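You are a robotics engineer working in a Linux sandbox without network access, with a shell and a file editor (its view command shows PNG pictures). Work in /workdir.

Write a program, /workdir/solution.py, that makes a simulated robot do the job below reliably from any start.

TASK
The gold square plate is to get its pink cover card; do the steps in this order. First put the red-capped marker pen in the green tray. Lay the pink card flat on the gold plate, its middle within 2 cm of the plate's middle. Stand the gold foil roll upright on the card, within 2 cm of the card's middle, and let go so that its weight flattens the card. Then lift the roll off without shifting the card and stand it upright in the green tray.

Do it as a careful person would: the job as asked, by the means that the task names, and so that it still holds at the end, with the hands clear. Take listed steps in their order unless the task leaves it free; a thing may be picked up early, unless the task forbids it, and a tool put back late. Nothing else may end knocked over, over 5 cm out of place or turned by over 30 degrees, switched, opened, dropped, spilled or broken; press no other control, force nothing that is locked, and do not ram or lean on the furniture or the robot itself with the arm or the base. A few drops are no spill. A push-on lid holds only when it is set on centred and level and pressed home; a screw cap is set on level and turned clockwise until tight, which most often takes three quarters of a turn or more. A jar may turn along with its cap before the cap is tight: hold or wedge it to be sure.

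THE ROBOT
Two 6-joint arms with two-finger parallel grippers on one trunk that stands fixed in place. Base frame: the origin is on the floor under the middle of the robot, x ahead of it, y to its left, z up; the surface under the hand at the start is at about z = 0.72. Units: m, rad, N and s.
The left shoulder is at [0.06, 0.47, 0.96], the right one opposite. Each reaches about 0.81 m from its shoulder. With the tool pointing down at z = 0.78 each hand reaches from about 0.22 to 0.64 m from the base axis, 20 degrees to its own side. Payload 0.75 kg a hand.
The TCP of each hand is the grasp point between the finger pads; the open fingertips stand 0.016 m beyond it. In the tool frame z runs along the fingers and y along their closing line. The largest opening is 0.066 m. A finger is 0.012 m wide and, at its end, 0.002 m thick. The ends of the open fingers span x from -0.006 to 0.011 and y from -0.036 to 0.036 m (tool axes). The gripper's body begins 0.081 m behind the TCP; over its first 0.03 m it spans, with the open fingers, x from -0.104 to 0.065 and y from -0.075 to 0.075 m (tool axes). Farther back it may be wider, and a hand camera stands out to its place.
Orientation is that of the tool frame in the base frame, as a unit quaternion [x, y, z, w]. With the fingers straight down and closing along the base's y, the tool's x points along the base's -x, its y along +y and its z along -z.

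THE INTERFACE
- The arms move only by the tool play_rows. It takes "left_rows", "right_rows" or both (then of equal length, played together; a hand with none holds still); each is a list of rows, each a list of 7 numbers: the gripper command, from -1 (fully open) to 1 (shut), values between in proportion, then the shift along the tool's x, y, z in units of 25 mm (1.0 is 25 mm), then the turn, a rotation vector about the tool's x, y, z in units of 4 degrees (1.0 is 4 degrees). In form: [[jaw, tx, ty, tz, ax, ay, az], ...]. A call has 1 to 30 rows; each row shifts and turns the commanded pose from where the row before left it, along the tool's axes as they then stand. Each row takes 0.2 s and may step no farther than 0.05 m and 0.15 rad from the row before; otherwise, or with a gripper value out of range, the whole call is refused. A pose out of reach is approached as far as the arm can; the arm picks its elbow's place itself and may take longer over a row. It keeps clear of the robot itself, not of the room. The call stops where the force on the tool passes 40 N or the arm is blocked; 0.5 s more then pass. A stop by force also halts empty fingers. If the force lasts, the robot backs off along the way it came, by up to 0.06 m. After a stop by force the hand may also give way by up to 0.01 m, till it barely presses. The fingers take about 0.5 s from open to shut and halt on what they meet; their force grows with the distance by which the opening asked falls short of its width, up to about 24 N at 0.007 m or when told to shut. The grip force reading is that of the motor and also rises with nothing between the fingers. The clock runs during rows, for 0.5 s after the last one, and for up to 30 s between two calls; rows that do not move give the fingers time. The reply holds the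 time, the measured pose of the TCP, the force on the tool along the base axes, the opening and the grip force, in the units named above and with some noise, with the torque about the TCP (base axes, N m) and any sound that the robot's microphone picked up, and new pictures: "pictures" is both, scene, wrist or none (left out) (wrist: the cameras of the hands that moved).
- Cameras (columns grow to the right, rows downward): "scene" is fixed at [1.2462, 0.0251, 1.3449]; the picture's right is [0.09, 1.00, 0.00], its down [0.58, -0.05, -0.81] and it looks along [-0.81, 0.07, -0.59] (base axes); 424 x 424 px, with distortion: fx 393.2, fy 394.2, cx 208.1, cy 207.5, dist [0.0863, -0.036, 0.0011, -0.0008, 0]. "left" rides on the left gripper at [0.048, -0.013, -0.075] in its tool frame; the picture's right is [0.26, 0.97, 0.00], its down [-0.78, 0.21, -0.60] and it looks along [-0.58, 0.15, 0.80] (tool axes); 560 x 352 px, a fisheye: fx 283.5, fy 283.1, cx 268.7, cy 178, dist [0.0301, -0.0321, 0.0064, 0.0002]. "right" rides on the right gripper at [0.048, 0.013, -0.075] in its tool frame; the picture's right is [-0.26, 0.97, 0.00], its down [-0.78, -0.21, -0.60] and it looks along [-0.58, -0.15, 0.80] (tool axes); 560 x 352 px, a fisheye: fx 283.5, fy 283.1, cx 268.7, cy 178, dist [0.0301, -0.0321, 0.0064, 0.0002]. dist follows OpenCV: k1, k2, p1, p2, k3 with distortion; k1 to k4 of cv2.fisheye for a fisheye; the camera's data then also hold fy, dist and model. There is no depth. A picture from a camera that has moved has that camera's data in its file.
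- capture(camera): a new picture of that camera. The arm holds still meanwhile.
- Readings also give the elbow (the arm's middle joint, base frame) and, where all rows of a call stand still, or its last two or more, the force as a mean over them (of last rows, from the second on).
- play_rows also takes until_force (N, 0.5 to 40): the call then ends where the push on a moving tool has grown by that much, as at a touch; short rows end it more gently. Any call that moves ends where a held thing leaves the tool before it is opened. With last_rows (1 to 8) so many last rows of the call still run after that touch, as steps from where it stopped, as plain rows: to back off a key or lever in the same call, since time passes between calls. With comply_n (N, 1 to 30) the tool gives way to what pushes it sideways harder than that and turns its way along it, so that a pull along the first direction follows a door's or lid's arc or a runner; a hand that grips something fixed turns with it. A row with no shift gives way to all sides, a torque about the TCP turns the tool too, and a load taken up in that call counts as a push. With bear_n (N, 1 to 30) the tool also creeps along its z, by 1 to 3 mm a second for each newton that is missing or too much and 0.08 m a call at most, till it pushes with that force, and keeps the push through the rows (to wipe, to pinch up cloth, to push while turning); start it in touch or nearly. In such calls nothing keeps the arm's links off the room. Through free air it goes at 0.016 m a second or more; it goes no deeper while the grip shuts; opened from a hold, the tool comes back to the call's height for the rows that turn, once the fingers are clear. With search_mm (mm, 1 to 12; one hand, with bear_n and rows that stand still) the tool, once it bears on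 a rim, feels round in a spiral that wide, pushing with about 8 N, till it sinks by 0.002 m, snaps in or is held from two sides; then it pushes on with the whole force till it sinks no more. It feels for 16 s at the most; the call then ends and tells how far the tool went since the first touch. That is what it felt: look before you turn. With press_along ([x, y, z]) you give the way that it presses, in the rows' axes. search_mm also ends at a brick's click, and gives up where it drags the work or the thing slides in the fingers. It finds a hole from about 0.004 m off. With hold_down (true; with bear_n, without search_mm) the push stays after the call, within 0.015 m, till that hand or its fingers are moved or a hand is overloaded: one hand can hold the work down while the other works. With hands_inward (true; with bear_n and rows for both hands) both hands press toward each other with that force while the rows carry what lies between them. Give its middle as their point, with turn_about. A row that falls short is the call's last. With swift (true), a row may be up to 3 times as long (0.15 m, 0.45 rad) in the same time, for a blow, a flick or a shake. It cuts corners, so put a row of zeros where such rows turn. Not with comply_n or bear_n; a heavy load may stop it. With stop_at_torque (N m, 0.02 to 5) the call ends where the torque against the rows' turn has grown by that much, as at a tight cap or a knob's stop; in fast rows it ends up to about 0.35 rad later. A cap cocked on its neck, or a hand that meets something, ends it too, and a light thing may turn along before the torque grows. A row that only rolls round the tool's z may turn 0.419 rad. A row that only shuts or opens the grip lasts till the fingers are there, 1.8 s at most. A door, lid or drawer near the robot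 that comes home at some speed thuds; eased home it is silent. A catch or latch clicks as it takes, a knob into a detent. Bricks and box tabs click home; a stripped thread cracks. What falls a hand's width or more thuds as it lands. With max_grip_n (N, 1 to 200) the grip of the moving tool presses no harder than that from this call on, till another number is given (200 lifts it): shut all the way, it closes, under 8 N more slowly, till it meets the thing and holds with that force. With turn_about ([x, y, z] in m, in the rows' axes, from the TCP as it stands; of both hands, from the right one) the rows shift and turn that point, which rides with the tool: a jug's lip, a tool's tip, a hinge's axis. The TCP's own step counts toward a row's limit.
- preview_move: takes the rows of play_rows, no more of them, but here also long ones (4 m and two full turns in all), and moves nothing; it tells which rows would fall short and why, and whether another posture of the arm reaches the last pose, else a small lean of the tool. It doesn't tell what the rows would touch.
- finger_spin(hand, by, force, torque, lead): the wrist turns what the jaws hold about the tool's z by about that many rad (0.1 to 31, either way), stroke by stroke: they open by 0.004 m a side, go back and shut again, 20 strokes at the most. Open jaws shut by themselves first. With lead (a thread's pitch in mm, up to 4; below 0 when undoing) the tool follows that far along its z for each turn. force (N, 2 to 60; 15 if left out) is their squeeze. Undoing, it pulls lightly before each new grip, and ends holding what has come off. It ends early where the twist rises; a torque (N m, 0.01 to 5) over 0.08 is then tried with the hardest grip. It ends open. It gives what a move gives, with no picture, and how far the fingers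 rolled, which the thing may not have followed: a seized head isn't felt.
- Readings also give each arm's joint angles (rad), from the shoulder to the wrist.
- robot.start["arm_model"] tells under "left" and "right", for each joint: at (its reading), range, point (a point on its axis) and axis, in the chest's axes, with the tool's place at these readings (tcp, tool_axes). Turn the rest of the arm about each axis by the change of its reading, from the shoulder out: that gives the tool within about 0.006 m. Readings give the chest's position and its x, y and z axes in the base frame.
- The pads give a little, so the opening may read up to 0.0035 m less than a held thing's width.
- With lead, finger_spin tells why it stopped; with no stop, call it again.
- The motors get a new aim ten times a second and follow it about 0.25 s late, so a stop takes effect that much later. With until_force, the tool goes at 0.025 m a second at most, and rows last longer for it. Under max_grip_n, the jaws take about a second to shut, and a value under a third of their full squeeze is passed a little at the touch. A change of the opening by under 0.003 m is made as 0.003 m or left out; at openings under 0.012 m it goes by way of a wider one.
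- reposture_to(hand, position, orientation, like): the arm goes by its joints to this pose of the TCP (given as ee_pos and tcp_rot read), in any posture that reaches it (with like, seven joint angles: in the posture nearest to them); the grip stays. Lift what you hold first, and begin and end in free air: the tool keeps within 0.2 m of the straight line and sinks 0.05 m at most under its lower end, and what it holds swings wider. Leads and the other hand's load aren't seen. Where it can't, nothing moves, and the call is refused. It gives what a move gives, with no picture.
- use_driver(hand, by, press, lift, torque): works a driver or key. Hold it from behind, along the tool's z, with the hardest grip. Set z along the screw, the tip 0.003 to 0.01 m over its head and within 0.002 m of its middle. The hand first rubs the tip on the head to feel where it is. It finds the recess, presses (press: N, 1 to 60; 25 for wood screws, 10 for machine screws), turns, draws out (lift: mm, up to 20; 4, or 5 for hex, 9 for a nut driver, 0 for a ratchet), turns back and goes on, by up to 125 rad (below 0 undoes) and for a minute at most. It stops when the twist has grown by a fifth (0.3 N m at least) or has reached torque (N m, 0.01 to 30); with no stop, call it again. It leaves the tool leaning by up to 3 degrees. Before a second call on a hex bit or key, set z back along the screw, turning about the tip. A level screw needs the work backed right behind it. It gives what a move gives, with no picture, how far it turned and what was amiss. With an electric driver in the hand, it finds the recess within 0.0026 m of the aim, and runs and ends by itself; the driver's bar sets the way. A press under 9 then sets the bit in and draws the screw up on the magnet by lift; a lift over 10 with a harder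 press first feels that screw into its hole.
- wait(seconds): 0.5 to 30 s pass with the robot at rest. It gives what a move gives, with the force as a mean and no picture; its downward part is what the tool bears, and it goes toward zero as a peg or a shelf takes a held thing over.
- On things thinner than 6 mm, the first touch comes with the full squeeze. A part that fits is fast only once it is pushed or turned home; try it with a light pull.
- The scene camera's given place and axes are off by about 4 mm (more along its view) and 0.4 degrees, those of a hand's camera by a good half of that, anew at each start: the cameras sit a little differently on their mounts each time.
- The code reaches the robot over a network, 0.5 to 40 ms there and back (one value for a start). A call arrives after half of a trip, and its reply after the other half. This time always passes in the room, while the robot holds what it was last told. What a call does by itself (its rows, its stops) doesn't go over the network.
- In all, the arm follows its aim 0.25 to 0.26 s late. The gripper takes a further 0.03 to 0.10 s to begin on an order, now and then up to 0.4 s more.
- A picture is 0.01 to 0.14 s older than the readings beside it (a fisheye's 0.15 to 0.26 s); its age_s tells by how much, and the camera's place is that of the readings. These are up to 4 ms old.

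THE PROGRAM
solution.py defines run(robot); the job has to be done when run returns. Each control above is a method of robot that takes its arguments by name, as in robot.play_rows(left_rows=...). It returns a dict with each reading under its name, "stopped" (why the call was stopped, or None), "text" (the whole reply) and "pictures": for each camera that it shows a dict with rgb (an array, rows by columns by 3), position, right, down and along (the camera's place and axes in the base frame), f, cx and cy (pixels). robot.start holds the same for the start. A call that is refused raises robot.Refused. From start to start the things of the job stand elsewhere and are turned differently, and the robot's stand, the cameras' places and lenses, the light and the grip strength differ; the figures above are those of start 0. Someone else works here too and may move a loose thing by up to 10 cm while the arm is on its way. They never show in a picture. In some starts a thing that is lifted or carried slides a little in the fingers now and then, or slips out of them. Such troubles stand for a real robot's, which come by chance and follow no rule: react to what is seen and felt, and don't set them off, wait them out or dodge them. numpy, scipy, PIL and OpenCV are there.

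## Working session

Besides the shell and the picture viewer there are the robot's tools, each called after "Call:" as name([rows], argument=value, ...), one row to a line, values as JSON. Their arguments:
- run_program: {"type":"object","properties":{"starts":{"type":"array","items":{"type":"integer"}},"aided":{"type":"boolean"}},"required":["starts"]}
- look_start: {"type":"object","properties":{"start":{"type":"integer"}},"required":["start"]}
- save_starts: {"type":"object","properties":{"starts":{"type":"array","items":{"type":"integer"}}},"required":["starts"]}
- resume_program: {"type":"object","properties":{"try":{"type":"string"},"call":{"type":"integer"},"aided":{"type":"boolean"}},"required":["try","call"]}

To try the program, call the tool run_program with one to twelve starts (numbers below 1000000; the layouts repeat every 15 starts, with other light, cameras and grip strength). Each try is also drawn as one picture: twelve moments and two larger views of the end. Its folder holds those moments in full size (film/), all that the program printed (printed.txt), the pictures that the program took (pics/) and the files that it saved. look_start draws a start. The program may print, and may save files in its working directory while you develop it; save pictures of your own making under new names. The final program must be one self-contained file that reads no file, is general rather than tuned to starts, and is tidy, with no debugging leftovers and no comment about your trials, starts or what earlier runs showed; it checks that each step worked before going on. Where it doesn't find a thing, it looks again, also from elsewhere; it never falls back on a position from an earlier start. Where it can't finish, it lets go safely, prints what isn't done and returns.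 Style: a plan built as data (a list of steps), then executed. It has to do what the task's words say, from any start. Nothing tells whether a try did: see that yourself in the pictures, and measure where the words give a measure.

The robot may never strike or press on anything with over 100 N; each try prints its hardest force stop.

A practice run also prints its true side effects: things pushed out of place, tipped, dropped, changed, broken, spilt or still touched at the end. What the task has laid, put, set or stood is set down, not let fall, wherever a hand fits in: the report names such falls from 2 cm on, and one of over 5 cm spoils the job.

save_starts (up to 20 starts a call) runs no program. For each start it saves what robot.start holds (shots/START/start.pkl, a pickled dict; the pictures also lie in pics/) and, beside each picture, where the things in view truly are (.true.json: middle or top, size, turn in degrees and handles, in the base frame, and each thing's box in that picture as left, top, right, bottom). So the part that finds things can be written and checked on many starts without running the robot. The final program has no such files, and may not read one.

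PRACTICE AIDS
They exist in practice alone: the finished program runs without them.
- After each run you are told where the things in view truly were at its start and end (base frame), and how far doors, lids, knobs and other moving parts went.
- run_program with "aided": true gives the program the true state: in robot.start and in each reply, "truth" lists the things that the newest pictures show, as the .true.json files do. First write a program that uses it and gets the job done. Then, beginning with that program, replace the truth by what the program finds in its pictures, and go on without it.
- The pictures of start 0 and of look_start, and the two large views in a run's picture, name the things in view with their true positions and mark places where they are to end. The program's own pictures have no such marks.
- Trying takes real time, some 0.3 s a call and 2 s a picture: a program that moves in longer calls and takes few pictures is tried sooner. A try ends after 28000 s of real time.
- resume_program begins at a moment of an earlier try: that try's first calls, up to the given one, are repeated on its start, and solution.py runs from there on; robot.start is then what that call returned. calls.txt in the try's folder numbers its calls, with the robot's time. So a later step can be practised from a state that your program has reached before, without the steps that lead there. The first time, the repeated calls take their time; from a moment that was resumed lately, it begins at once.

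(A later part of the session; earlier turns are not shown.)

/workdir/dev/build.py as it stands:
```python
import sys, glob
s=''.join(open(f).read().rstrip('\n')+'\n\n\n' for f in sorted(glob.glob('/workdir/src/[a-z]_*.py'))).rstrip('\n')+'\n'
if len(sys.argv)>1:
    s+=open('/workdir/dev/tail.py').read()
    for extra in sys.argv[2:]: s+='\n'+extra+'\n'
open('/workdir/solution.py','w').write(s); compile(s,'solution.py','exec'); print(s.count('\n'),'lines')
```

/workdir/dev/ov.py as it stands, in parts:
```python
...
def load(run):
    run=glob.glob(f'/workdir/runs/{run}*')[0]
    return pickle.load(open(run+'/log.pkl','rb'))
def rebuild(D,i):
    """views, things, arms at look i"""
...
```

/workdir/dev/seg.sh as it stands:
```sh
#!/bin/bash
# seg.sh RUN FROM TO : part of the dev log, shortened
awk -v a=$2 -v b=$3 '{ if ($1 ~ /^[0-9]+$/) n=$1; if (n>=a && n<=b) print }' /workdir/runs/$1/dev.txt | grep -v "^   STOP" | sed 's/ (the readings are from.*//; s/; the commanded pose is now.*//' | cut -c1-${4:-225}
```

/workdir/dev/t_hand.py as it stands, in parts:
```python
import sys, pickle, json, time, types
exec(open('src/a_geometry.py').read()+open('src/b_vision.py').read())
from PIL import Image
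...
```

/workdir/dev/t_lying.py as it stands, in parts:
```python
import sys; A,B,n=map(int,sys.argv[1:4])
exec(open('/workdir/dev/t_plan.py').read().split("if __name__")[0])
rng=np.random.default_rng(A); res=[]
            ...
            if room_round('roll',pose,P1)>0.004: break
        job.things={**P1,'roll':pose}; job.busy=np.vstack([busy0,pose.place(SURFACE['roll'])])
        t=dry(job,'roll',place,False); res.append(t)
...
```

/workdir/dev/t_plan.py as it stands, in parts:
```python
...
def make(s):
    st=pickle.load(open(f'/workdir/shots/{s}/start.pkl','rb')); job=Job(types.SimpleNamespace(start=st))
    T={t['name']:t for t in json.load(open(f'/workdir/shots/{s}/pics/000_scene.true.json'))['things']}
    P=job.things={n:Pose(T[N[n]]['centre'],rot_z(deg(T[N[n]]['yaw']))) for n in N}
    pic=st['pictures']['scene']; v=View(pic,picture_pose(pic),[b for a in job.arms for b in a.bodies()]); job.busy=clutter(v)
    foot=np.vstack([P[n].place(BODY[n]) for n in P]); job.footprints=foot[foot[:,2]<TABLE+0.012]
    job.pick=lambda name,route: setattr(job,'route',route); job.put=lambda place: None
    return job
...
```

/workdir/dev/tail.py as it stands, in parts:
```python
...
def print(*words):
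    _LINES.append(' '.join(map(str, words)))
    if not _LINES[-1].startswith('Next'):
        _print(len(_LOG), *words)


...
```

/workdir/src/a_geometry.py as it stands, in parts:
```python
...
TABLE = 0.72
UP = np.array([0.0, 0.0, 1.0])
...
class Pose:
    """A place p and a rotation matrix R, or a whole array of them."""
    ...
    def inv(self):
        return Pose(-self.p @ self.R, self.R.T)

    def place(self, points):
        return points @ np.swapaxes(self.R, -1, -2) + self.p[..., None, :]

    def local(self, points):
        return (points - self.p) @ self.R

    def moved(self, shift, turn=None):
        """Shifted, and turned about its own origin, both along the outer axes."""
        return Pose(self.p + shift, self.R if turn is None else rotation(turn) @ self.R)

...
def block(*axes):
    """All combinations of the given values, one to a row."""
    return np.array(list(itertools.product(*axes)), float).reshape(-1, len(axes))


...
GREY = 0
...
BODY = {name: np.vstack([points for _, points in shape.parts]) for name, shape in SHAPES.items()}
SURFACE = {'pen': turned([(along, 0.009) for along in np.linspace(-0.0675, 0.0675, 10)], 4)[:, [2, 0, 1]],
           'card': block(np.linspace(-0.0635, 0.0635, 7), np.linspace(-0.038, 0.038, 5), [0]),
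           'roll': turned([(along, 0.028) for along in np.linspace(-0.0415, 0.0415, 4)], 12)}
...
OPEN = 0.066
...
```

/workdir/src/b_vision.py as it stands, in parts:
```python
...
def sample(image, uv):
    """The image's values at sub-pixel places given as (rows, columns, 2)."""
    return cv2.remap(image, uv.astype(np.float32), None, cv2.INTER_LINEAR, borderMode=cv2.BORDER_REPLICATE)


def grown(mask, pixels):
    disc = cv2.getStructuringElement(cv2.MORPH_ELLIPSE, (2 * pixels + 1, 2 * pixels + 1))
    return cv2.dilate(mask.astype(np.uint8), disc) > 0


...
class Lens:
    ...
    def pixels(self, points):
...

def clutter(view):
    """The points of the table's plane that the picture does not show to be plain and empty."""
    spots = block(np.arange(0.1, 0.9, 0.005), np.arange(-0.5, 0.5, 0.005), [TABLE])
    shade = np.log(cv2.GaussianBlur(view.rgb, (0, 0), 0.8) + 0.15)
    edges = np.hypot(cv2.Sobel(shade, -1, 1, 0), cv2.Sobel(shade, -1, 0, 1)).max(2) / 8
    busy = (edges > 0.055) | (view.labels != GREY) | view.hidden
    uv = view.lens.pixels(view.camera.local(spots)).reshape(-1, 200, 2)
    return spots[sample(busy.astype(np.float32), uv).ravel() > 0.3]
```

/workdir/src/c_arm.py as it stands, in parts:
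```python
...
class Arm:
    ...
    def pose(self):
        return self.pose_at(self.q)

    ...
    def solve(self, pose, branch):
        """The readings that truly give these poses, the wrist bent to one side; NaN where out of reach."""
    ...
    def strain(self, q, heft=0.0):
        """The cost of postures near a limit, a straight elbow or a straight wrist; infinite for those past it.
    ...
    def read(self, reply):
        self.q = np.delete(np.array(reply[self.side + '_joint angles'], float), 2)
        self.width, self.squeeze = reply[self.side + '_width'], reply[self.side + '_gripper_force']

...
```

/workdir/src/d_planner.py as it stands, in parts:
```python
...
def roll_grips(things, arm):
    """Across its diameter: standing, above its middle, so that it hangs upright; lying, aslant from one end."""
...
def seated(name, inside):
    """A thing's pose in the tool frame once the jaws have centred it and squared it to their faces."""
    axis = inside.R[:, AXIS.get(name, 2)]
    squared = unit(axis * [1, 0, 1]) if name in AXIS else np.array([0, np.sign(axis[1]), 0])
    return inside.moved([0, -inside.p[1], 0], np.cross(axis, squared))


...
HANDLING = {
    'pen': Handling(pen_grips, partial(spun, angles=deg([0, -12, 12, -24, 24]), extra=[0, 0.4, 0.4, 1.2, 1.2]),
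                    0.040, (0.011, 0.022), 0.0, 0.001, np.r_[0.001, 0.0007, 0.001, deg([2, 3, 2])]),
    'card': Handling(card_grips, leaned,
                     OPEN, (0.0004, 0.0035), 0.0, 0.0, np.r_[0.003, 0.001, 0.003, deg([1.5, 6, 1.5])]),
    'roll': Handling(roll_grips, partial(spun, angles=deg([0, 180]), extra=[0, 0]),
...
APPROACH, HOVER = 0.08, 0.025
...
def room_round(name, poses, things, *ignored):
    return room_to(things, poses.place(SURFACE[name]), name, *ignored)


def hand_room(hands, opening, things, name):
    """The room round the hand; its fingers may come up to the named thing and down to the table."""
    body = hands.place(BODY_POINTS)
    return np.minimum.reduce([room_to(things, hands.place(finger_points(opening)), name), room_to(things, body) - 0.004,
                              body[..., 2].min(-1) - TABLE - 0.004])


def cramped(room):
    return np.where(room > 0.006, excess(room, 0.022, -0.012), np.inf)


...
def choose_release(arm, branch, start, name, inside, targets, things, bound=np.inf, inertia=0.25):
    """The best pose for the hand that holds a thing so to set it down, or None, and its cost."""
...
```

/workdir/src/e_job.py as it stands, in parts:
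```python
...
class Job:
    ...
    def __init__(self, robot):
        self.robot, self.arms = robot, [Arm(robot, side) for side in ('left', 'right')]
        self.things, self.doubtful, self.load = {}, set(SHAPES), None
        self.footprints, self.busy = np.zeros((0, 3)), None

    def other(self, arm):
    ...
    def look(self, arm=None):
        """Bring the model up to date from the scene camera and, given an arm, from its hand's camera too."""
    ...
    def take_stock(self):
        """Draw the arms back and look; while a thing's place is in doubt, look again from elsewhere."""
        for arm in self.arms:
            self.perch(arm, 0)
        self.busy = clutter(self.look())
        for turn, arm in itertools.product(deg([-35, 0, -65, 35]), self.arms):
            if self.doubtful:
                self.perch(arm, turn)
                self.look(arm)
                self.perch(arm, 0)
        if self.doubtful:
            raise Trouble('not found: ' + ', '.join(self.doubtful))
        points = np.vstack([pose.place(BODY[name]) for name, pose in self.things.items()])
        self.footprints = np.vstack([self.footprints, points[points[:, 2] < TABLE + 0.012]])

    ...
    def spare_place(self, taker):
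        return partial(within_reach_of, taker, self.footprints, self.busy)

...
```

```bash
cd /workdir && cat > /tmp/p0.py <<'EOF'
import sys; sys.argv=['x']
exec(open('/workdir/dev/ov.py').read().split("if __name__")[0])
D=load('012_start0'); views,things,arms,arm=rebuild(D,179)
busy=clutter(views[0][0]); D0=rebuild(D,[i for i,l in enumerate(D['log'],1) if 'model' in l][0])[1]
foot=np.vstack([P[n].place(BODY[n]) for P in (D0,things) for n in P]); foot=foot[foot[:,2]<TABLE+0.012]
name='roll'; print(things['roll'].p*1000, room_round('roll',things['roll'],things))
for arm in arms:
    grips,gc=roll_grips(things,arm); par=block((0, 180), range(20, 66, 5), range(-30, 31, 10), (0, 180))
    ways = [grips, grips @ Pose([0, 0, -APPROACH / 2]), grips @ Pose([0, 0, -APPROACH]), grips.moved(HOVER * UP)]
    for branch in (1,-1):
        po=np.array([arm.solve(w,branch) for w in ways])
        c1=gc+arm.strain(po[0],1.0); c2=c1+0.5*arm.strain(po[1:]).max(0); ok=np.ptp(po,axis=0).max(1)<1
        c3=c2+cramped(np.min([hand_room(w,OPEN,things,name) for w in ways[:3]],0))
        print(arm.side,branch,np.isfinite(gc).sum(),np.isfinite(c1).sum(),np.isfinite(c2).sum(),(np.isfinite(c2)&ok).sum(),(np.isfinite(c3)&ok).sum())
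        for i in np.flatnonzero(np.isfinite(c3)&ok)[:40]:
            inside=seated(name,grips[i].inv()@things[name])
            rs=[choose_release(arm,branch,po[0,i],name,inside,HANDLING[name].attitudes(*pl(things,name,arm),things=things),things)[1] for pl in (inside_tray,partial(within_reach_of,arms[1],foot,busy))]
            print('   ',par[i],np.round(po[0,i],2).tolist(),round(c3[i],1),np.round(rs,1))
EOF
python3 /tmp/p0.py
```

```text
[523.8   4.1 748. ] 0.0337818522555811
left 1 188 52 51 51 34
    [  0.  35. -20.   0.] [0.7, 0.99, 1.37, 1.97, 0.39, -1.89] 3.2 [inf 2.4]
    [  0.  40. -20.   0.] [0.7, 0.99, 1.32, 1.58, 0.37, -1.51] 2.2 [inf 2.3]
    [  0.  45. -20.   0.] [0.69, 0.99, 1.25, 1.19, 0.41, -1.13] 1.7 [inf 2.2]
    [  0.  50. -20.   0.] [0.69, 1.01, 1.16, 0.9, 0.49, -0.84] 1.2 [inf 2.3]
    [  0.  50. -20. 180.] [0.69, 1.0, 1.2, 0.95, 0.47, 2.24] 1.7 [inf 2.2]
    [  0.  50. -10.   0.] [0.74, 0.98, 1.2, 0.63, 0.37, -0.68] 1.6 [inf 2.3]
    [  0.  50. -10. 180.] [0.74, 0.97, 1.23, 0.68, 0.34, 2.41] 1.9 [inf 2.2]
    [ 0. 50. 20.  0.] [0.9, 0.98, 1.23, -0.97, 0.35, 0.64] 2.2 [inf 2.4]
    [  0.  50.  20. 180.] [0.9, 0.97, 1.26, -1.03, 0.33, -2.43] 2.8 [inf 2.2]
    [  0.  55. -20.   0.] [0.69, 1.04, 1.05, 0.7, 0.61, -0.64] 0.8 [inf inf]
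    [  0.  55. -20. 180.] [0.69, 1.03, 1.1, 0.73, 0.58, 2.46] 0.8 [inf 2.2]
    [  0.  55. -10.   0.] [0.74, 1.01, 1.1, 0.44, 0.5, -0.48] 0.7 [inf inf]
    [  0.  55. -10. 180.] [0.74, 1.0, 1.14, 0.47, 0.47, 2.63] 0.8 [inf 2.2]
    [ 0. 55.  0.  0.] [0.8, 0.99, 1.12, 0.07, 0.43, -0.21] 0.9 [inf inf]
    [  0.  55.   0. 180.] [0.79, 0.98, 1.17, 0.08, 0.4, 2.92] 2.3 [inf 2.1]
    [ 0. 55. 10.  0.] [0.85, 0.99, 1.14, -0.35, 0.43, 0.12] 1.1 [inf inf]
    [ 0. 55. 20.  0.] [0.91, 1.01, 1.13, -0.74, 0.48, 0.42] 1.3 [inf inf]
    [  0.  55.  20. 180.] [0.9, 0.99, 1.18, -0.78, 0.45, -2.68] 1.6 [inf 2.2]
    [  0.  60. -20.   0.] [0.69, 1.09, 0.92, 0.56, 0.75, -0.5] 4.4 [inf inf]
    [  0.  60. -20. 180.] [0.69, 1.07, 0.98, 0.59, 0.72, 2.6] 1.5 [inf 2.2]
    [  0.  60. -10.   0.] [0.74, 1.05, 0.97, 0.32, 0.66, -0.37] 1.3 [inf inf]
    [  0.  60. -10. 180.] [0.74, 1.03, 1.03, 0.34, 0.62, 2.75] 0.6 [inf 2.2]
    [ 0. 60.  0.  0.] [0.8, 1.03, 1.01, 0.03, 0.6, -0.17] 0.4 [inf inf]
    [ 0. 60. 10.  0.] [0.86, 1.03, 1.02, -0.3, 0.59, 0.07] 0.4 [inf inf]
    [ 0. 60. 20.  0.] [0.91, 1.05, 1.02, -0.61, 0.63, 0.28] 0.9 [inf inf]
    [  0.  60.  20. 180.] [0.91, 1.03, 1.07, -0.63, 0.6, -2.83] 1.5 [inf 2.2]
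    [  0.  65. -20.   0.] [0.69, 1.16, 0.76, 0.46, 0.91, -0.4] 24.1 [inf inf]
    [  0.  65. -20. 180.] [0.69, 1.12, 0.84, 0.48, 0.87, 2.71] 12.7 [inf 2.9]
    [  0.  65. -10.   0.] [0.74, 1.11, 0.82, 0.25, 0.83, -0.29] 13.6 [inf inf]
    [  0.  65. -10. 180.] [0.74, 1.08, 0.89, 0.26, 0.79, 2.83] 6.8 [inf  3.]
    [ 0. 65.  0.  0.] [0.8, 1.09, 0.86, 0.0, 0.77, -0.14] 8.9 [inf inf]
    [ 0. 65. 10.  0.] [0.86, 1.08, 0.88, -0.26, 0.76, 0.03] 7.4 [inf inf]
    [ 0. 65. 20.  0.] [0.91, 1.1, 0.87, -0.52, 0.79, 0.19] 8.3 [inf inf]
    [  0.  65.  20. 180.] [0.91, 1.07, 0.94, -0.54, 0.75, -2.92] 4.6 [inf 2.2]
left -1 188 54 50 50 29
    [  0.  35. -20.   0.] [0.7, 0.99, 1.37, -1.18, -0.38, 1.25] 3.1 [inf 2.7]
    [  0.  40. -20.   0.] [0.7, 0.99, 1.32, -1.57, -0.36, 1.63] 2.3 [inf 2.8]
    [  0.  45. -20.   0.] [0.69, 0.99, 1.25, -1.95, -0.4, 2.01] 1.9 [inf 2.9]
    [  0.  50. -20.   0.] [0.69, 1.01, 1.16, -2.24, -0.48, 2.3] 1.4 [inf 3.2]
    [  0.  50. -20. 180.] [0.69, 1.0, 1.2, -2.19, -0.47, -0.9] 1.9 [inf 2.3]
    [  0.  50. -10.   0.] [0.74, 0.98, 1.2, -2.51, -0.36, 2.47] 1.9 [inf 3.2]
    [  0.  50. -10. 180.] [0.74, 0.97, 1.23, -2.46, -0.34, -0.73] 2.2 [inf 2.2]
    [ 0. 50. 20.  0.] [0.9, 0.98, 1.23, 2.18, -0.34, -2.5] 2.4 [inf  3.]
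    [  0.  50.  20. 180.] [0.9, 0.97, 1.26, 2.11, -0.33, 0.71] 3.0 [inf 2.2]
    [  0.  55. -20.   0.] [0.69, 1.04, 1.05, -2.44, -0.6, 2.5] 1.0 [inf inf]
    [  0.  55. -20. 180.] [0.69, 1.03, 1.1, -2.41, -0.58, -0.69] 1.1 [inf 2.2]
    [  0.  55. -10.   0.] [0.74, 1.01, 1.1, -2.7, -0.49, 2.66] 1.3 [inf inf]
    [  0.  55. -10. 180.] [0.74, 1.0, 1.14, -2.68, -0.47, -0.52] 1.3 [inf 2.2]
    [  0.  55.  10. 180.] [0.85, 0.98, 1.18, 2.77, -0.39, 0.14] 2.1 [inf 2.2]
    [ 0. 55. 20.  0.] [0.91, 1.01, 1.13, 2.4, -0.47, -2.72] 1.8 [inf inf]
    [  0.  55.  20. 180.] [0.9, 0.99, 1.18, 2.36, -0.45, 0.46] 1.7 [inf 2.2]
    [  0.  60. -20.   0.] [0.69, 1.09, 0.92, -2.58, -0.74, 2.64] 4.8 [inf inf]
    [  0.  60. -20. 180.] [0.69, 1.07, 0.98, -2.56, -0.71, -0.54] 1.8 [inf 2.2]
    [  0.  60. -10.   0.] [0.74, 1.05, 0.97, -2.82, -0.65, 2.77] 2.9 [inf inf]
    [  0.  60. -10. 180.] [0.74, 1.03, 1.03, -2.8, -0.61, -0.39] 1.2 [inf 2.2]
    [  0.  60.  10. 180.] [0.85, 1.01, 1.07, 2.83, -0.54, 0.08] 1.5 [inf 2.3]
    [ 0. 60. 20.  0.] [0.91, 1.05, 1.02, 2.54, -0.62, -2.86] 2.1 [inf inf]
    [  0.  60.  20. 180.] [0.91, 1.03, 1.07, 2.51, -0.59, 0.31] 1.1 [inf 2.2]
    [  0.  65. -20.   0.] [0.69, 1.16, 0.76, -2.68, -0.9, 2.74] 24.9 [inf inf]
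    [  0.  65. -20. 180.] [0.69, 1.12, 0.84, -2.66, -0.86, -0.43] 12.9 [inf 2.2]
    [  0.  65. -10.   0.] [0.74, 1.11, 0.82, -2.89, -0.82, 2.85] 15.9 [inf inf]
    [  0.  65. -10. 180.] [0.74, 1.08, 0.89, -2.88, -0.78, -0.31] 7.5 [inf 2.3]
    [  0.  65.  10. 180.] [0.86, 1.06, 0.95, 2.87, -0.71, 0.04] 3.9 [inf 2.5]
    [  0.  65.  20. 180.] [0.91, 1.07, 0.94, 2.6, -0.74, 0.22] 3.6 [inf 2.5]
right 1 188 1 1 1 1
    [180.  65. -20.   0.] [0.66, 1.17, 0.72, 0.57, 0.96, -1.93] 31.4 [inf inf]
right -1 188 1 1 1 1
    [180.  65. -20.   0.] [0.66, 1.17, 0.72, -2.57, -1.01, 1.22] 31.7 [inf inf]
```

```bash
cd /workdir && cat > dev/ed.py <<'EOF'
def sub(p,pairs):
    p='/workdir/'+p; s=open(p).read()
    for a,b in pairs:
        assert s.count(a)==1,(p,a,s.count(a))
        s=s.replace(a,b)
    open(p,'w').write(s)
def between(p,a,b=None):
    s=open('/workdir/'+p).read(); i=s.index(a); return s[i:s.index(b,i)] if b else s[i:]
EOF
python3 - <<'EOF'
exec(open('/workdir/dev/ed.py').read())
p='src/b_vision.py'
sub(p,[(between(p,"def clutter("),'''TABLE_SPOTS = block(np.arange(20, 170) * 0.005, np.arange(-170, 170) * 0.005, [TABLE])


def clutter(view, things, before):
    """Which of the table's spots do not look plain and empty; where the view is blocked they stay as before."""
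    shade = np.log(cv2.GaussianBlur(view.rgb, (0, 0), 0.8) + 0.15)
    edges = np.hypot(cv2.Sobel(shade, -1, 1, 0), cv2.Sobel(shade, -1, 0, 1)).max(2) / 8
    blocked = view.hidden | grown(view.mask([pose.place(BODY[name]) for name, pose in things.items()], view.camera), 5)
    uv = view.lens.pixels(view.camera.local(TABLE_SPOTS)).reshape(-1, 100, 2)
    blocked, busy = (sample(mask.astype(np.float32), uv).ravel() > 0.3
                     for mask in (blocked, (edges > 0.055) | (view.labels != GREY)))
    return np.where(blocked, before, busy)
''')])
p='src/e_job.py'
sub(p,[("np.zeros((0, 3)), None\n","np.zeros((0, 3)), True\n"),
("self.busy = clutter(self.look())","self.busy = clutter(self.look(), self.things, self.busy)"),
("self.footprints, self.busy)","self.footprints, TABLE_SPOTS[self.busy])")])
sub('dev/t_plan.py',[("job.busy=clutter(v)","job.busy=clutter(v,P,True)")])
sub('dev/t_lying.py',[("job.busy=np.vstack([busy0,pose.place(SURFACE['roll'])])","job.busy=busy0")])
EOF
python3 dev/build.py dev "ATTEMPTS = 6" "_REACHED = 3" "_init = Job.__init__
def _seeded(job, robot):
    _init(job, robot)
    job.footprints = np.array([[0.412, 0.123, 0.72], [0.684, 0.324, 0.72]]); job.busy = apart(TABLE_SPOTS, np.array([0.52, 0.0])) > 0.1
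    job.things['plate'] = Pose([0.617, 0.089, 0.7245], rot_z(deg(34)))
Job.__init__ = _seeded"
```

```text
1601 lines
```

Call:
resume_program(try="012_start0", call=178, aided=true)

```text
start 0: the program ran to its end; ended at 363 s after 72 calls; force stops 0; side effects: none; picture: runs/015_start0/film.png
truly, at the start (base frame, m): marker pen middle [0.412, 0.123, 0.729], turned -124.0 degrees; tray middle [0.675, -0.142, 0.737], turned 137.0 degrees; lot card middle [0.684, 0.324, 0.804], turned -85.0 degrees; blanking plate middle [0.612, 0.085, 0.724], turned 34.0 degrees; foil roll middle [0.684, 0.324, 0.761], turned -85.0 degrees; dusty plate middle [0.75, 0.15, 0.724], turned 180.0 degrees
truly, at the end (base frame, m): marker pen middle [0.65, -0.119, 0.733], turned -164.0 degrees; tray middle [0.677, -0.147, 0.737], turned 137.0 degrees; lot card middle [0.609, 0.081, 0.73], turned -81.0 degrees; blanking plate middle [0.612, 0.085, 0.724], turned 34.0 degrees; foil roll middle [0.698, -0.184, 0.765], turned 98.0 degrees
70 The job is done.
```

View /workdir/runs/015_start0/film.png

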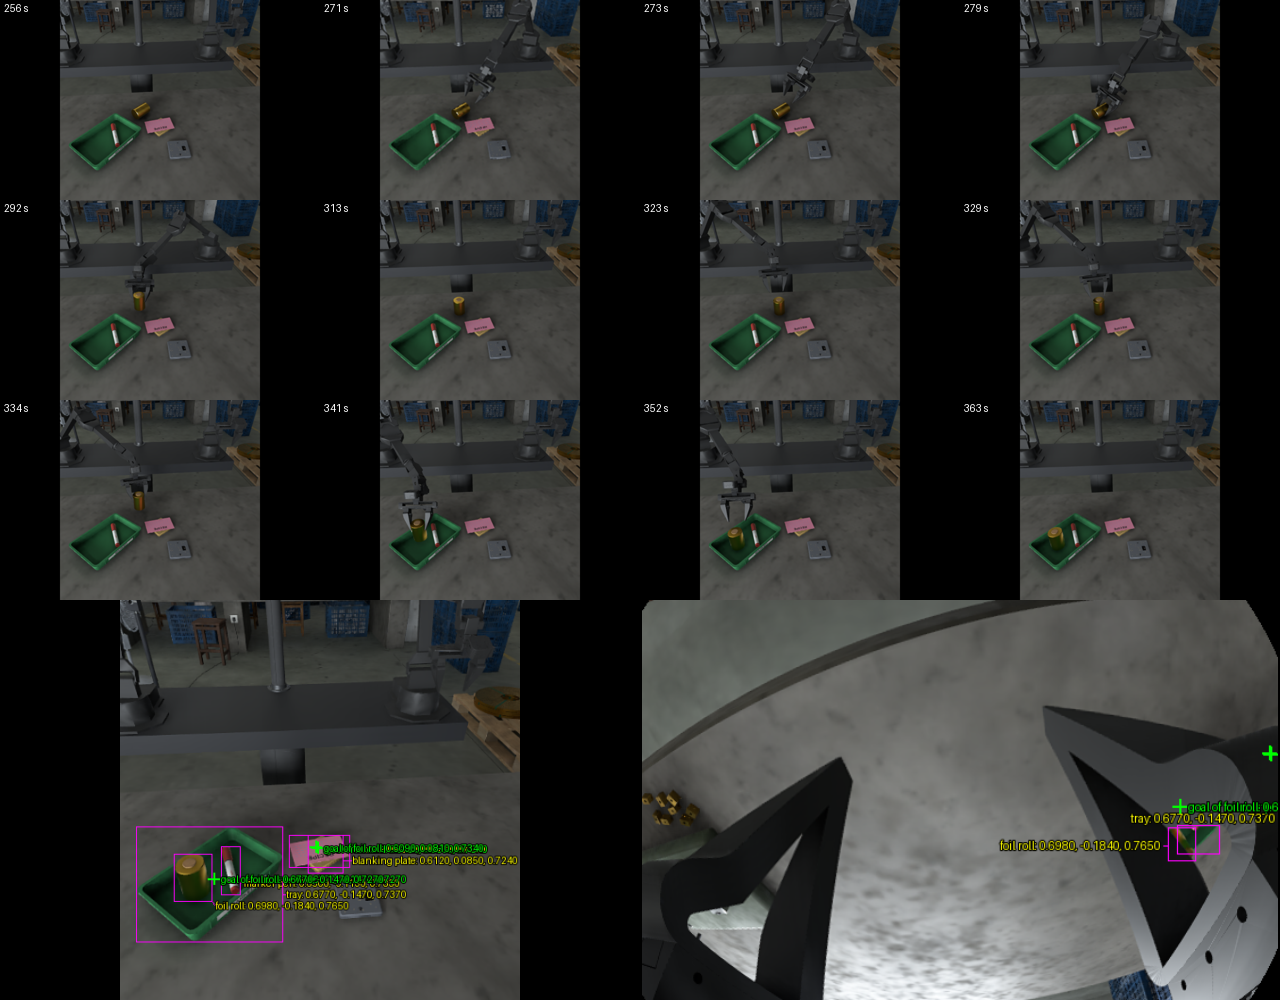

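```bash
cd /workdir && bash dev/seg.sh 015_start0 0 80 230 | head -50; python3 dev/build.py dev "ATTEMPTS = 14"
```

```text
    1   0.0 look 0.7s plate[5,4,1] tray[7,6,1] card[4,5,0] roll[9,6,0] pen[6,5,0]
Next: stand the roll in the tray
    3 271.0 travel 0.0s left to [499.  52. 821.] dip 59 err [-0.2 -0.3 -3.7] [0.2 0.3 0.2] q [0.69, 0.76, 1.32, 0.42, 0.6, 2.74] w 66.0
    5 271.0 look 0.3s plate[6,5,0] tray[7,6,1] card[5,6,0] roll[7,4,0] pen[6,5,0] | left off [ 9.3 10.5  2.1] [-2.5  1.6  4.3] loc [ 0.   0.4 -0.4]
    6 272.8 move left to [497.  50. 821.] err [-1.1  3.1 -6.6] [ 0.7  0.2 -0.3] w 66.0/0.2 play [ 9. -4. 38. 11.]
    8 272.8 look 0.3s plate[7,5,1] tray[7,6,1] card[5,6,0] roll[6,5,0] pen[6,5,0] | left off [ 9.  10.8  0.8] [-3.   1.4  4.4] loc [-0.   0.4 -0.9]
    9 274.9 move left to [505.  34. 791.] err [-0.  -0.1 -0.5] [ 0.3  0.1 -0.2] w 66.0/0.1 play [11. -6. 39.  5.]
   11 274.9 look 0.3s plate[7,5,1] tray[7,6,1] card[5,6,0] roll[7,5,0] pen[6,5,0] | left off [ 9.1 11.5  2.1] [-3.1  1.5  4.2] loc [-0.   0.6 -0.3]
   14 278.7 move left to [514.  13. 753.] err [ 0.2  0.4 -0.9] [0.1 0.1 0.2] w 66.0/0.2 play [11. -2. 39. 15.]
   16 278.7 look 0.3s plate[6,5,1] tray[7,6,1] card[6,7,0] roll[6,5,0] pen[6,5,0] | left off [ 8.6 11.2  2.5] [-2.9  1.6  3.9] loc [-0.4  0.2  0. ]
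   17 280.6 jaw 0 -> 55.2/24.0
   18 282.1 move left to [514.  14. 776.] err [-0.  -1.1 -0. ] [-0.   0.1 -0.4] w 55.2/24.3 play [27. -6. 71. 17.]
   20 282.1 look 0.6s plate[7,5,1] tray[7,6,1] card[5,7,0] roll![5,5,-1] pen[6,4,0] | left off [ 7.9 10.8  2.5] [-2.9  1.7  3.7] loc [-0.5  0.1 -0. ] | slid [-0.3  0.5  0.6] [ 0.1  0.6 -0.2] tilt 90
   22 291.7 travel 0.0s left to [495.  -0. 799.] dip 29 err [-0.2 -0.1  3.4] [-0.5  0.4  0. ] q [1.08, 1.0, 1.17, -1.45, 0.84, 1.92] w 55.2
   24 291.7 look 0.6s plate[4,6,0] tray[6,6,1] card[4,7,0] roll![8,8,-2] pen[6,4,0] | left off [ 9.9 16.2 -4.9] [-3.2  1.8  3.4] loc [ 1.  -0.3 -0.4] | slid [-0.6  0.9  0.8] [ 0.3  2.9 -0.8] tilt 0
   25 294.1 move left to [494.  -1. 785.] err [-0.3 -1.3 -1.3] [-0.2  0.5  0.1] w 55.2/24.4 play [21. -8. 68. 16.]
   26 295.8 move left to [494.  -1. 769.] err [ 2.4 -2.4  5.6] [-0.7 -0.2  0.1] w 55.2/23.6 play [21. -8. 68. 16.]
   28 300.5 move left to [439.   2. 804.] err [-0.2  1.3 -9.1] [0.7 1.  0.3] w 66.0/0.0 play [ 16. -10.  50.  11.]
   30 300.5 look 0.3s plate[5,5,0] tray[8,4,1] card[5,8,0] roll[6,6,0] pen[6,5,0] | left off [ 7.2 15.8 -2.9] [-2.9  2.2  3.3] loc [-0.5 -0.2  1.5]
   32 313.3 travel 0.1s left to [ 310.  470. 1000.] dip 90 err [-1.8  1.1  4.4] [-0.  -0.6  0.2] q [0.04, -0.36, 2.13, -0.04, 1.36, -0.01] w 66.0
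   33 313.3 look 0.1s plate[5,5,0] tray[7,6,1] card[4,6,0] roll[7,6,1] pen[6,5,0]
Next: stand the roll in the tray
   35 323.4 travel 0.0s right to [443. -15. 841.] dip 45 err [ 1.  -0.1 -0.2] [ 0.  -0.5  0.1] q [1.06, 0.72, 1.43, -1.02, 0.7, 1.6] w 66.0
   37 323.4 look 0.3s plate[4,7,0] tray[10,2,1] card[4,9,0] roll[5,5,0] pen[7,5,0] | right off [ 8.8 -2.3  1.9] [-3.  -0.6  1.4] loc [0.5 0.2 0.5]
   39 325.7 move right to [441. -16. 841.] err [-0.9 -1.5 -4.1] [-0.5  0.2 -0.2] w 66.0/0.0 play [11. -2. 50. 13.]
   41 325.7 look 0.3s plate[5,6,0] tray[11,2,1] card[4,8,0] roll[6,5,0] pen[7,5,0] | right off [ 9.  -1.7  2.1] [-3.1 -0.7  1.1] loc [0.5 0.1 0.6]
   43 328.6 move right to [465. -12. 816.] err [ 0.6 -0.6  1.8] [-0.1 -0.1 -0.3] w 66.0/0.2 play [ 3. -1. 47. 15.]
   45 328.6 look 0.3s plate[5,6,0] tray[11,2,1] card[4,7,0] roll[5,5,0] pen[6,4,0] | right off [ 9.2 -0.9  2.1] [-3.1 -0.9  1. ] loc [0.5 0.4 0.5]
   46 330.9 move right to [497.  -6. 784.] err [ 0.1 -0.2  0.6] [-0.1 -0.2 -0.1] w 66.0/0.1 play [ 3. -1. 46. 15.]
   48 330.9 look 0.3s plate[5,7,0] tray[9,4,1] card[4,8,0] roll[4,6,0] pen[6,4,0] | right off [ 8.5 -1.4  0.8] [-2.9 -0.6  0.7] loc [ 0.2  0.2 -0. ]
   49 332.9 jaw 0 -> 54.3/24.4
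   50 334.4 move right to [496.  -6. 808.] err [0.6 1.  9.5] [0.6 0.1 0.1] w 54.3/23.2 play [11.  3. 64. 20.]
   52 334.4 look 0.8s plate[5,5,0] tray[9,7,1] card[5,6,0] roll![4,5,0] pen[5,4,0] | right off [ 8.5 -1.1 -0.2] [-3.  -0.4  0.3] loc [ 0.4  0.2 -0.4] | slid [ 0.3 -0.2 -0.3] [ 0.5 -1.4 -0.4] tilt 1
   53 339.0 travel 0.0s right to [ 659. -169.  813.] dip 46 err [1.9 0.9 4.6] [ 0.9 -0.6 -0.2] q [0.58, 0.92, 1.12, -0.78, 0.53, 1.21] w 54.3
   55 339.0 look 0.7s plate[6,5,0] tray[6,5,1] card[4,5,0] roll![7,5,1] pen[6,5,0] | right off [8.5 2.  1.7] [-2.9  0.2  0.7] loc [1.4 1.6 1.5] | slid [-0.6 -0.6 -0. ] [-0.3  1.   0.6] tilt 2
   56 341.2 travel 0.0s right to [ 680. -167.  812.] dip 44 err [-0.4 -0.7  0.4] [0.4 0.1 0.1] q [0.57, 0.99, 1.01, -0.81, 0.58, 1.22] w 54.3
   58 341.2 look 0.8s plate[6,5,0] tray[6,5,1] card[4,5,0] roll![7,6,-1] pen[6,5,0] | right off [8.5 2.1 1.1] [-3.   0.4  0.5] loc [1.4 1.5 0.9] | slid [ 0.2 -0.7  0.9] [-0.1  3.6  0.4] tilt 1
   59 343.6 travel 0.0s right to [ 692. -179.  813.] dip 41 err [-0.8 -1.6 -1.7] [-0.3  0.   0.1] q [0.55, 1.0, 1.03, -0.91, 0.54, 1.29] w 54.3
   61 343.6 look 0.6s plate[6,5,0] tray[6,5,1] card[4,5,0] roll![7,6,-1] pen[6,5,0] | right off [8.3 2.8 1.3] [-3.   0.3  0.3] loc [0.9 1.9 0.9] | slid [ 0.9 -0.7  1.2] [0.2 4.7 0.1] tilt 3
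   62 345.5 move right to [ 692. -180.  801.] err [-1.   0.7 -1.1] [-0.1  0.4 -0.1] w 54.3/23.9 play [ 2. 11. 60. 31.]
   63 347.2 move right to [ 692. -180.  785.] err [3.5 1.4 4.4] [ 0.5 -0.9 -0.2] w 54.3/24.1 play [ 2. 11. 60. 31.]
   65 351.8 move right to [ 645. -175.  830.] err [-0.7  0.  -0.3] [ 0.4  0.3 -0.3] w 66.0/0.0 play [ 2. -1. 46. 15.]
   67 351.8 look 0.3s plate[6,5,0] tray[6,6,1] card[4,5,0] roll[7,6,0] pen[7,5,0] | right off [8.7 2.2 2.9] [-3.  -0.2  0.2] loc [0.2 1.6 1.2]
   69 362.5 travel 0.0s right to [ 310. -470. 1000.] dip 90 err [-2.2  0.4  7.1] [ 0.3 -2.3  0.2] q [-0.03, -0.4, 2.16, 0.01, 1.32, 0.0] w 66.0
   70 362.5 look 0.1s plate[6,5,0] tray[7,6,1] card[4,6,0] roll[5,7,1] pen[6,5,0]
The job is done.
1592 lines
```

Call:
run_program(starts=[21,24,25,29,15,23,26,16,17,19], aided=true)

```text
start 21: the program ran to its end; ended at 285 s after 212 calls; force stops 0; side effects: none; picture: runs/016_start21/film.png
truly, at the start (base frame, m): marker pen middle [0.408, -0.048, 0.729], turned -113.0 degrees; tray middle [0.518, -0.307, 0.737], turned -97.0 degrees; lot card middle [0.67, 0.182, 0.804], turned -66.0 degrees; blanking plate middle [0.531, 0.067, 0.724], turned -131.0 degrees; foil roll middle [0.67, 0.182, 0.761], turned -66.0 degrees
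truly, at the end (base frame, m): marker pen middle [0.503, -0.288, 0.733], turned -111.0 degrees; tray middle [0.518, -0.307, 0.737], turned -97.0 degrees; lot card middle [0.532, 0.067, 0.73], turned -74.0 degrees; blanking plate middle [0.531, 0.067, 0.724], turned -131.0 degrees; foil roll middle [0.53, -0.362, 0.765], turned -139.0 degrees
75 the roll is no longer where it was
100 the roll has slid in the fingers and is to be gripped anew
181 the roll has slid in the fingers and is to be gripped anew
212 The job is done.

start 24: the program ran to its end; ended at 219 s after 142 calls; force stops 0; side effects: none; picture: runs/016_start24/film.png
truly, at the start (base frame, m): marker pen middle [0.302, 0.219, 0.729], turned -74.0 degrees; tray middle [0.57, -0.027, 0.737], turned 129.0 degrees; lot card middle [0.598, 0.38, 0.804], turned 18.0 degrees; blanking plate middle [0.493, 0.397, 0.724], turned -23.0 degrees; foil roll middle [0.598, 0.38, 0.761], turned 18.0 degrees
truly, at the end (base frame, m): marker pen middle [0.545, -0.023, 0.733], turned 115.0 degrees; tray middle [0.568, -0.024, 0.737], turned 129.0 degrees; lot card middle [0.493, 0.397, 0.73], turned 46.0 degrees; blanking plate middle [0.493, 0.397, 0.724], turned -23.0 degrees; foil roll middle [0.574, 0.026, 0.765], turned -128.0 degrees
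80 the roll is no longer where it was
142 The job is done.

start 25: the program ran to its end; ended at 212 s after 157 calls; force stops 0; side effects: none; picture: runs/016_start25/film.png
truly, at the start (base frame, m): marker pen middle [0.405, -0.099, 0.729], turned 60.0 degrees; tray middle [0.643, -0.22, 0.737], turned 0.0 degrees; lot card middle [0.735, 0.286, 0.804], turned 166.0 degrees; blanking plate middle [0.526, 0.122, 0.724], turned -126.0 degrees; foil roll middle [0.735, 0.286, 0.761], turned 166.0 degrees
truly, at the end (base frame, m): marker pen middle [0.635, -0.202, 0.733], turned 44.0 degrees; tray middle [0.641, -0.221, 0.737], turned -1.0 degrees; lot card middle [0.527, 0.12, 0.73], turned 140.0 degrees; blanking plate middle [0.526, 0.122, 0.724], turned -126.0 degrees; foil roll middle [0.663, -0.241, 0.765], turned 40.0 degrees
157 The job is done.

start 29: the program ran to its end; ended at 182 s after 132 calls; force stops 0; side effects: none; picture: runs/016_start29/film.png
truly, at the start (base frame, m): marker pen middle [0.24, 0.511, 0.729], turned 132.0 degrees; tray middle [0.639, 0.467, 0.737], turned -7.0 degrees; lot card middle [0.28, 0.765, 0.804], turned -31.0 degrees; blanking plate middle [0.351, 0.536, 0.724], turned 67.0 degrees; foil roll middle [0.28, 0.765, 0.761], turned -31.0 degrees
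truly, at the end (base frame, m): marker pen middle [0.642, 0.484, 0.733], turned 7.0 degrees; tray middle [0.636, 0.467, 0.737], turned -7.0 degrees; lot card middle [0.346, 0.537, 0.73], turned -58.0 degrees; blanking plate middle [0.351, 0.536, 0.724], turned 67.0 degrees; foil roll middle [0.692, 0.438, 0.765], turned -138.0 degrees; dusty plate middle [0.486, 0.698, 0.724], turned -135.0 degrees
8 the pen is no longer where it was
132 The job is done.

start 15: the program ran to its end; ended at 247 s after 180 calls; force stops 0; side effects: none; picture: runs/016_start15/film.png
truly, at the start (base frame, m): marker pen middle [0.412, 0.123, 0.729], turned -124.0 degrees; tray middle [0.675, -0.142, 0.737], turned 137.0 degrees; lot card middle [0.684, 0.324, 0.804], turned -85.0 degrees; blanking plate middle [0.612, 0.085, 0.724], turned 34.0 degrees; foil roll middle [0.684, 0.324, 0.761], turned -85.0 degrees
truly, at the end (base frame, m): marker pen middle [0.65, -0.117, 0.733], turned -178.0 degrees; tray middle [0.675, -0.142, 0.737], turned 137.0 degrees; lot card middle [0.607, 0.08, 0.73], turned -79.0 degrees; blanking plate middle [0.612, 0.085, 0.724], turned 34.0 degrees; foil roll middle [0.686, -0.18, 0.765], turned 151.0 degrees
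180 The job is done.

start 23: the program ran to its end; ended at 232 s after 158 calls; force stops 0; side effects: none; picture: runs/016_start23/film.png
truly, at the start (base frame, m): marker pen middle [0.412, 0.31, 0.729], turned 142.0 degrees; tray middle [0.55, -0.078, 0.737], turned -157.0 degrees; lot card middle [0.638, 0.343, 0.804], turned -120.0 degrees; blanking plate middle [0.465, 0.168, 0.724], turned -171.0 degrees; foil roll middle [0.638, 0.343, 0.761], turned -120.0 degrees
truly, at the end (base frame, m): marker pen middle [0.54, -0.103, 0.733], turned 8.0 degrees; tray middle [0.55, -0.078, 0.737], turned -157.0 degrees; lot card middle [0.469, 0.166, 0.73], turned -126.0 degrees; blanking plate middle [0.465, 0.168, 0.724], turned -171.0 degrees; foil roll middle [0.505, -0.058, 0.765], turned -99.0 degrees
8 the pen is no longer where it was
158 The job is done.

start 26: the program ran to its end; ended at 266 s after 189 calls; force stops 0; side effects: none; picture: runs/016_start26/film.png
truly, at the start (base frame, m): marker pen middle [0.36, 0.281, 0.729], turned 81.0 degrees; tray middle [0.449, -0.201, 0.737], turned 6.0 degrees; lot card middle [0.647, 0.26, 0.804], turned -62.0 degrees; blanking plate middle [0.536, 0.241, 0.724], turned 91.0 degrees; foil roll middle [0.647, 0.26, 0.761], turned -62.0 degrees
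truly, at the end (base frame, m): marker pen middle [0.463, -0.18, 0.733], turned -8.0 degrees; tray middle [0.449, -0.201, 0.737], turned 6.0 degrees; lot card middle [0.538, 0.238, 0.73], turned -68.0 degrees; blanking plate middle [0.536, 0.241, 0.724], turned 91.0 degrees; foil roll middle [0.396, -0.224, 0.765], turned 161.0 degrees
189 The job is done.

start 16: the program ran to its end; ended at 201 s after 147 calls; force stops 0; side effects: none; picture: runs/016_start16/film.png
truly, at the start (base frame, m): marker pen middle [0.362, 0.117, 0.729], turned -68.0 degrees; tray middle [0.471, -0.122, 0.737], turned -7.0 degrees; lot card middle [0.638, 0.27, 0.804], turned 158.0 degrees; blanking plate middle [0.488, 0.234, 0.724], turned -63.0 degrees; foil roll middle [0.638, 0.27, 0.761], turned 158.0 degrees
truly, at the end (base frame, m): marker pen middle [0.485, -0.111, 0.733], turned -22.0 degrees; tray middle [0.467, -0.121, 0.737], turned -7.0 degrees; lot card middle [0.488, 0.229, 0.73], turned 131.0 degrees; blanking plate middle [0.488, 0.234, 0.724], turned -63.0 degrees; foil roll middle [0.394, -0.131, 0.765], turned 44.0 degrees
147 The job is done.

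start 17: the program ran to its end; ended at 226 s after 167 calls; force stops 0; side effects: none; picture: runs/016_start17/film.png
truly, at the start (base frame, m): marker pen middle [0.404, -0.026, 0.729], turned 108.0 degrees; tray middle [0.614, -0.218, 0.737], turned 94.0 degrees; lot card middle [0.369, 0.222, 0.804], turned 66.0 degrees; blanking plate middle [0.581, 0.085, 0.724], turned 60.0 degrees; foil roll middle [0.369, 0.222, 0.761], turned 66.0 degrees; dusty plate middle [0.69, 0.158, 0.724], turned -135.0 degrees
truly, at the end (base frame, m): marker pen middle [0.598, -0.218, 0.734], turned 78.0 degrees; tray middle [0.614, -0.219, 0.737], turned 94.0 degrees; lot card middle [0.58, 0.082, 0.73], turned 96.0 degrees; blanking plate middle [0.581, 0.085, 0.724], turned 60.0 degrees; foil roll middle [0.64, -0.272, 0.765], turned -55.0 degrees
13 the pen is no longer where it was
167 The job is done.

start 19: the program ran to its end; ended at 255 s after 172 calls; force stops 0; side effects: none; picture: runs/016_start19/film.png
truly, at the start (base frame, m): marker pen middle [0.552, 0.132, 0.729], turned 28.0 degrees; tray middle [0.451, -0.213, 0.737], turned -1.0 degrees; lot card middle [0.728, 0.325, 0.804], turned -121.0 degrees; blanking plate middle [0.545, -0.017, 0.724], turned 89.0 degrees; foil roll middle [0.728, 0.325, 0.761], turned -121.0 degrees
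truly, at the end (base frame, m): marker pen middle [0.472, -0.196, 0.733], turned -16.0 degrees; tray middle [0.451, -0.213, 0.737], turned -1.0 degrees; lot card middle [0.553, -0.011, 0.73], turned -165.0 degrees; blanking plate middle [0.545, -0.017, 0.724], turned 89.0 degrees; foil roll middle [0.4, -0.226, 0.765], turned 163.0 degrees
172 The job is done.
```

```bash
cd /workdir; cat dev/slips.py; python3 dev/slips.py runs/016_* | cut -c1-200
```

```text
"""slips.py RUN... : how held things truly moved in the fingers, and how other things moved"""
exec(open('/workdir/dev/ov.py').read().split("if __name__")[0])
N={'tray':'tray','card':'lot card','roll':'foil roll','plate':'blanking plate','pen':'marker pen','dusty':'dusty plate'}
for run in sys.argv[1:]:
    run=os.path.basename(run.rstrip('/')); D=load(run); L=D['log']; print('==',run)
    T={t['name']:t for t in D['start'].get('truth') or []}; hold=None; P={}
    for i,l in enumerate(L,1):
        r=l['reply']; old=dict(T); T.update({t['name']:t for t in r.get('truth') or []})
        side=next((s for s in('left','right') if s+'_rows' in l['kw'] or l['kw'].get('hand')==s),None)
        if 'heard' in r['text']: print(i,'HEARD',[x for x in r['text'].split('\n') if 'heard' in x])
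        if r["stopped"]: print(i,"STOP",r["stopped"][:75])
        if side:
            P[side]=Pose(r[side+'_ee_pos'],Rotation.from_quat(r[side+'_tcp_rot']).as_matrix())
            if side+'_rows' in l['kw']:
                shut=l['kw'][side+'_rows'][-1][0]>0.999
                if shut and not hold:
                    n=min((n for n in('card','roll','pen') if N[n] in T),key=lambda n:abs(r[side+'_width']-{'card':.0014,'roll':.055,'pen':.016}[n]))
                    hold=[side,n,P[side].local(np.array(T[N[n]]['centre'])),i]
                elif hold and hold[0]==side and not shut: hold=None
        for n in N:
            if N[n] in T and N[n] in old and not(hold and hold[1]==n):
                d=(np.array(T[N[n]]['centre'])-old[N[n]]['centre'])*1000; dt=(T[N[n]].get('turn',0)-old[N[n]].get('turn',0)+180)%360-180 if 'turn' in T[N[n]] else 0
                if norm(d)>3.5 and not (n=='card' and d[2]<-8 and norm(d[:2])<12): print(f'  {i} {n} moved {d} tilt {T[N[n]].get("tilt")}')
        if hold and side==hold[0]:
            now=P[side].local(np.array(T[N[hold[1]]]['centre'])); d=now-hold[2]
            if norm(d)>0.009: print(f'  {i} (grip at {hold[3]}) held {hold[1]} shifted tool {d*1000} world {P[side].R@d*1000} tilt {T[N[hold[1]]].get("tilt")} w {r[side+"_width"]*1000:.1f} z {T[N[hold[1]]]["centre"][2]}')
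            hold[2]=now
== 016_start15
  105 roll moved [ 2. -5. -5.] tilt 0
== 016_start16
  35 pen moved [ 1.  2. -3.] tilt 18
  36 tray moved [-4.  1.  0.] tilt 0
  36 pen moved [-4.  1.  0.] tilt 18
  72 card moved [-1.  1. -7.] tilt 0
  134 (grip at 130) held roll shifted tool [8.5 5.8 4.1] world [ 2.2  6.2 -8.9] tilt 2 w 55.0 z 0.788
== 016_start17
  10 pen moved [ 50. -17.   1.] tilt 72
  42 pen moved [ 0.  0. -5.] tilt 72
  74 card moved [-1.  1. -7.] tilt 0
  162 roll moved [ 2.  0. -3.] tilt 0
== 016_start19
  30 pen moved [ 1.  0. -6.] tilt 0
  152 (grip at 148) held roll shifted tool [-7.6  9.6 -1.5] world [10.   2.8  6.6] tilt 1 w 54.9 z 0.803
== 016_start21
  72 roll moved [-37.  45.   0.] tilt 0
  93 (grip at 92) held roll shifted tool [16.4  1.8 30.1] world [  1.    0.5 -34.3] tilt 0 w 53.7 z 0.762
  174 (grip at 173) held roll shifted tool [ 9.8 -1.1 26.3] world [ -0.4  -0.  -28.1] tilt 1 w 53.7 z 0.766
== 016_start23
  33 pen moved [-2.  2. -9.] tilt 18
== 016_start24
  22 (grip at 18) held pen shifted tool [-8.9  6.7 -4.3] world [ 4.2 11.   2.4] tilt 27 w 18.6 z 0.8
  23 (grip at 18) held pen shifted tool [ 1.  -9.7  0.4] world [9.5 1.6 1.3] tilt 3 w 18.6 z 0.761
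  32 tray moved [-2.  3.  0.] tilt 0
  32 pen moved [-2.  3.  0.] tilt 0
  61 (grip at 57) held card shifted tool [10.8 -1.9  0.1] world [ 7.9 -7.5  0.9] tilt 27 w 1.2 z 0.774
  76 roll moved [85.  6.  0.] tilt 0
  136 roll moved [-3.  1. -2.] tilt 0
== 016_start25
  59 card moved [ 0.  0. -5.] tilt 0
  152 pen moved [25. 17.  0.] tilt 0
== 016_start26
== 016_start29
```

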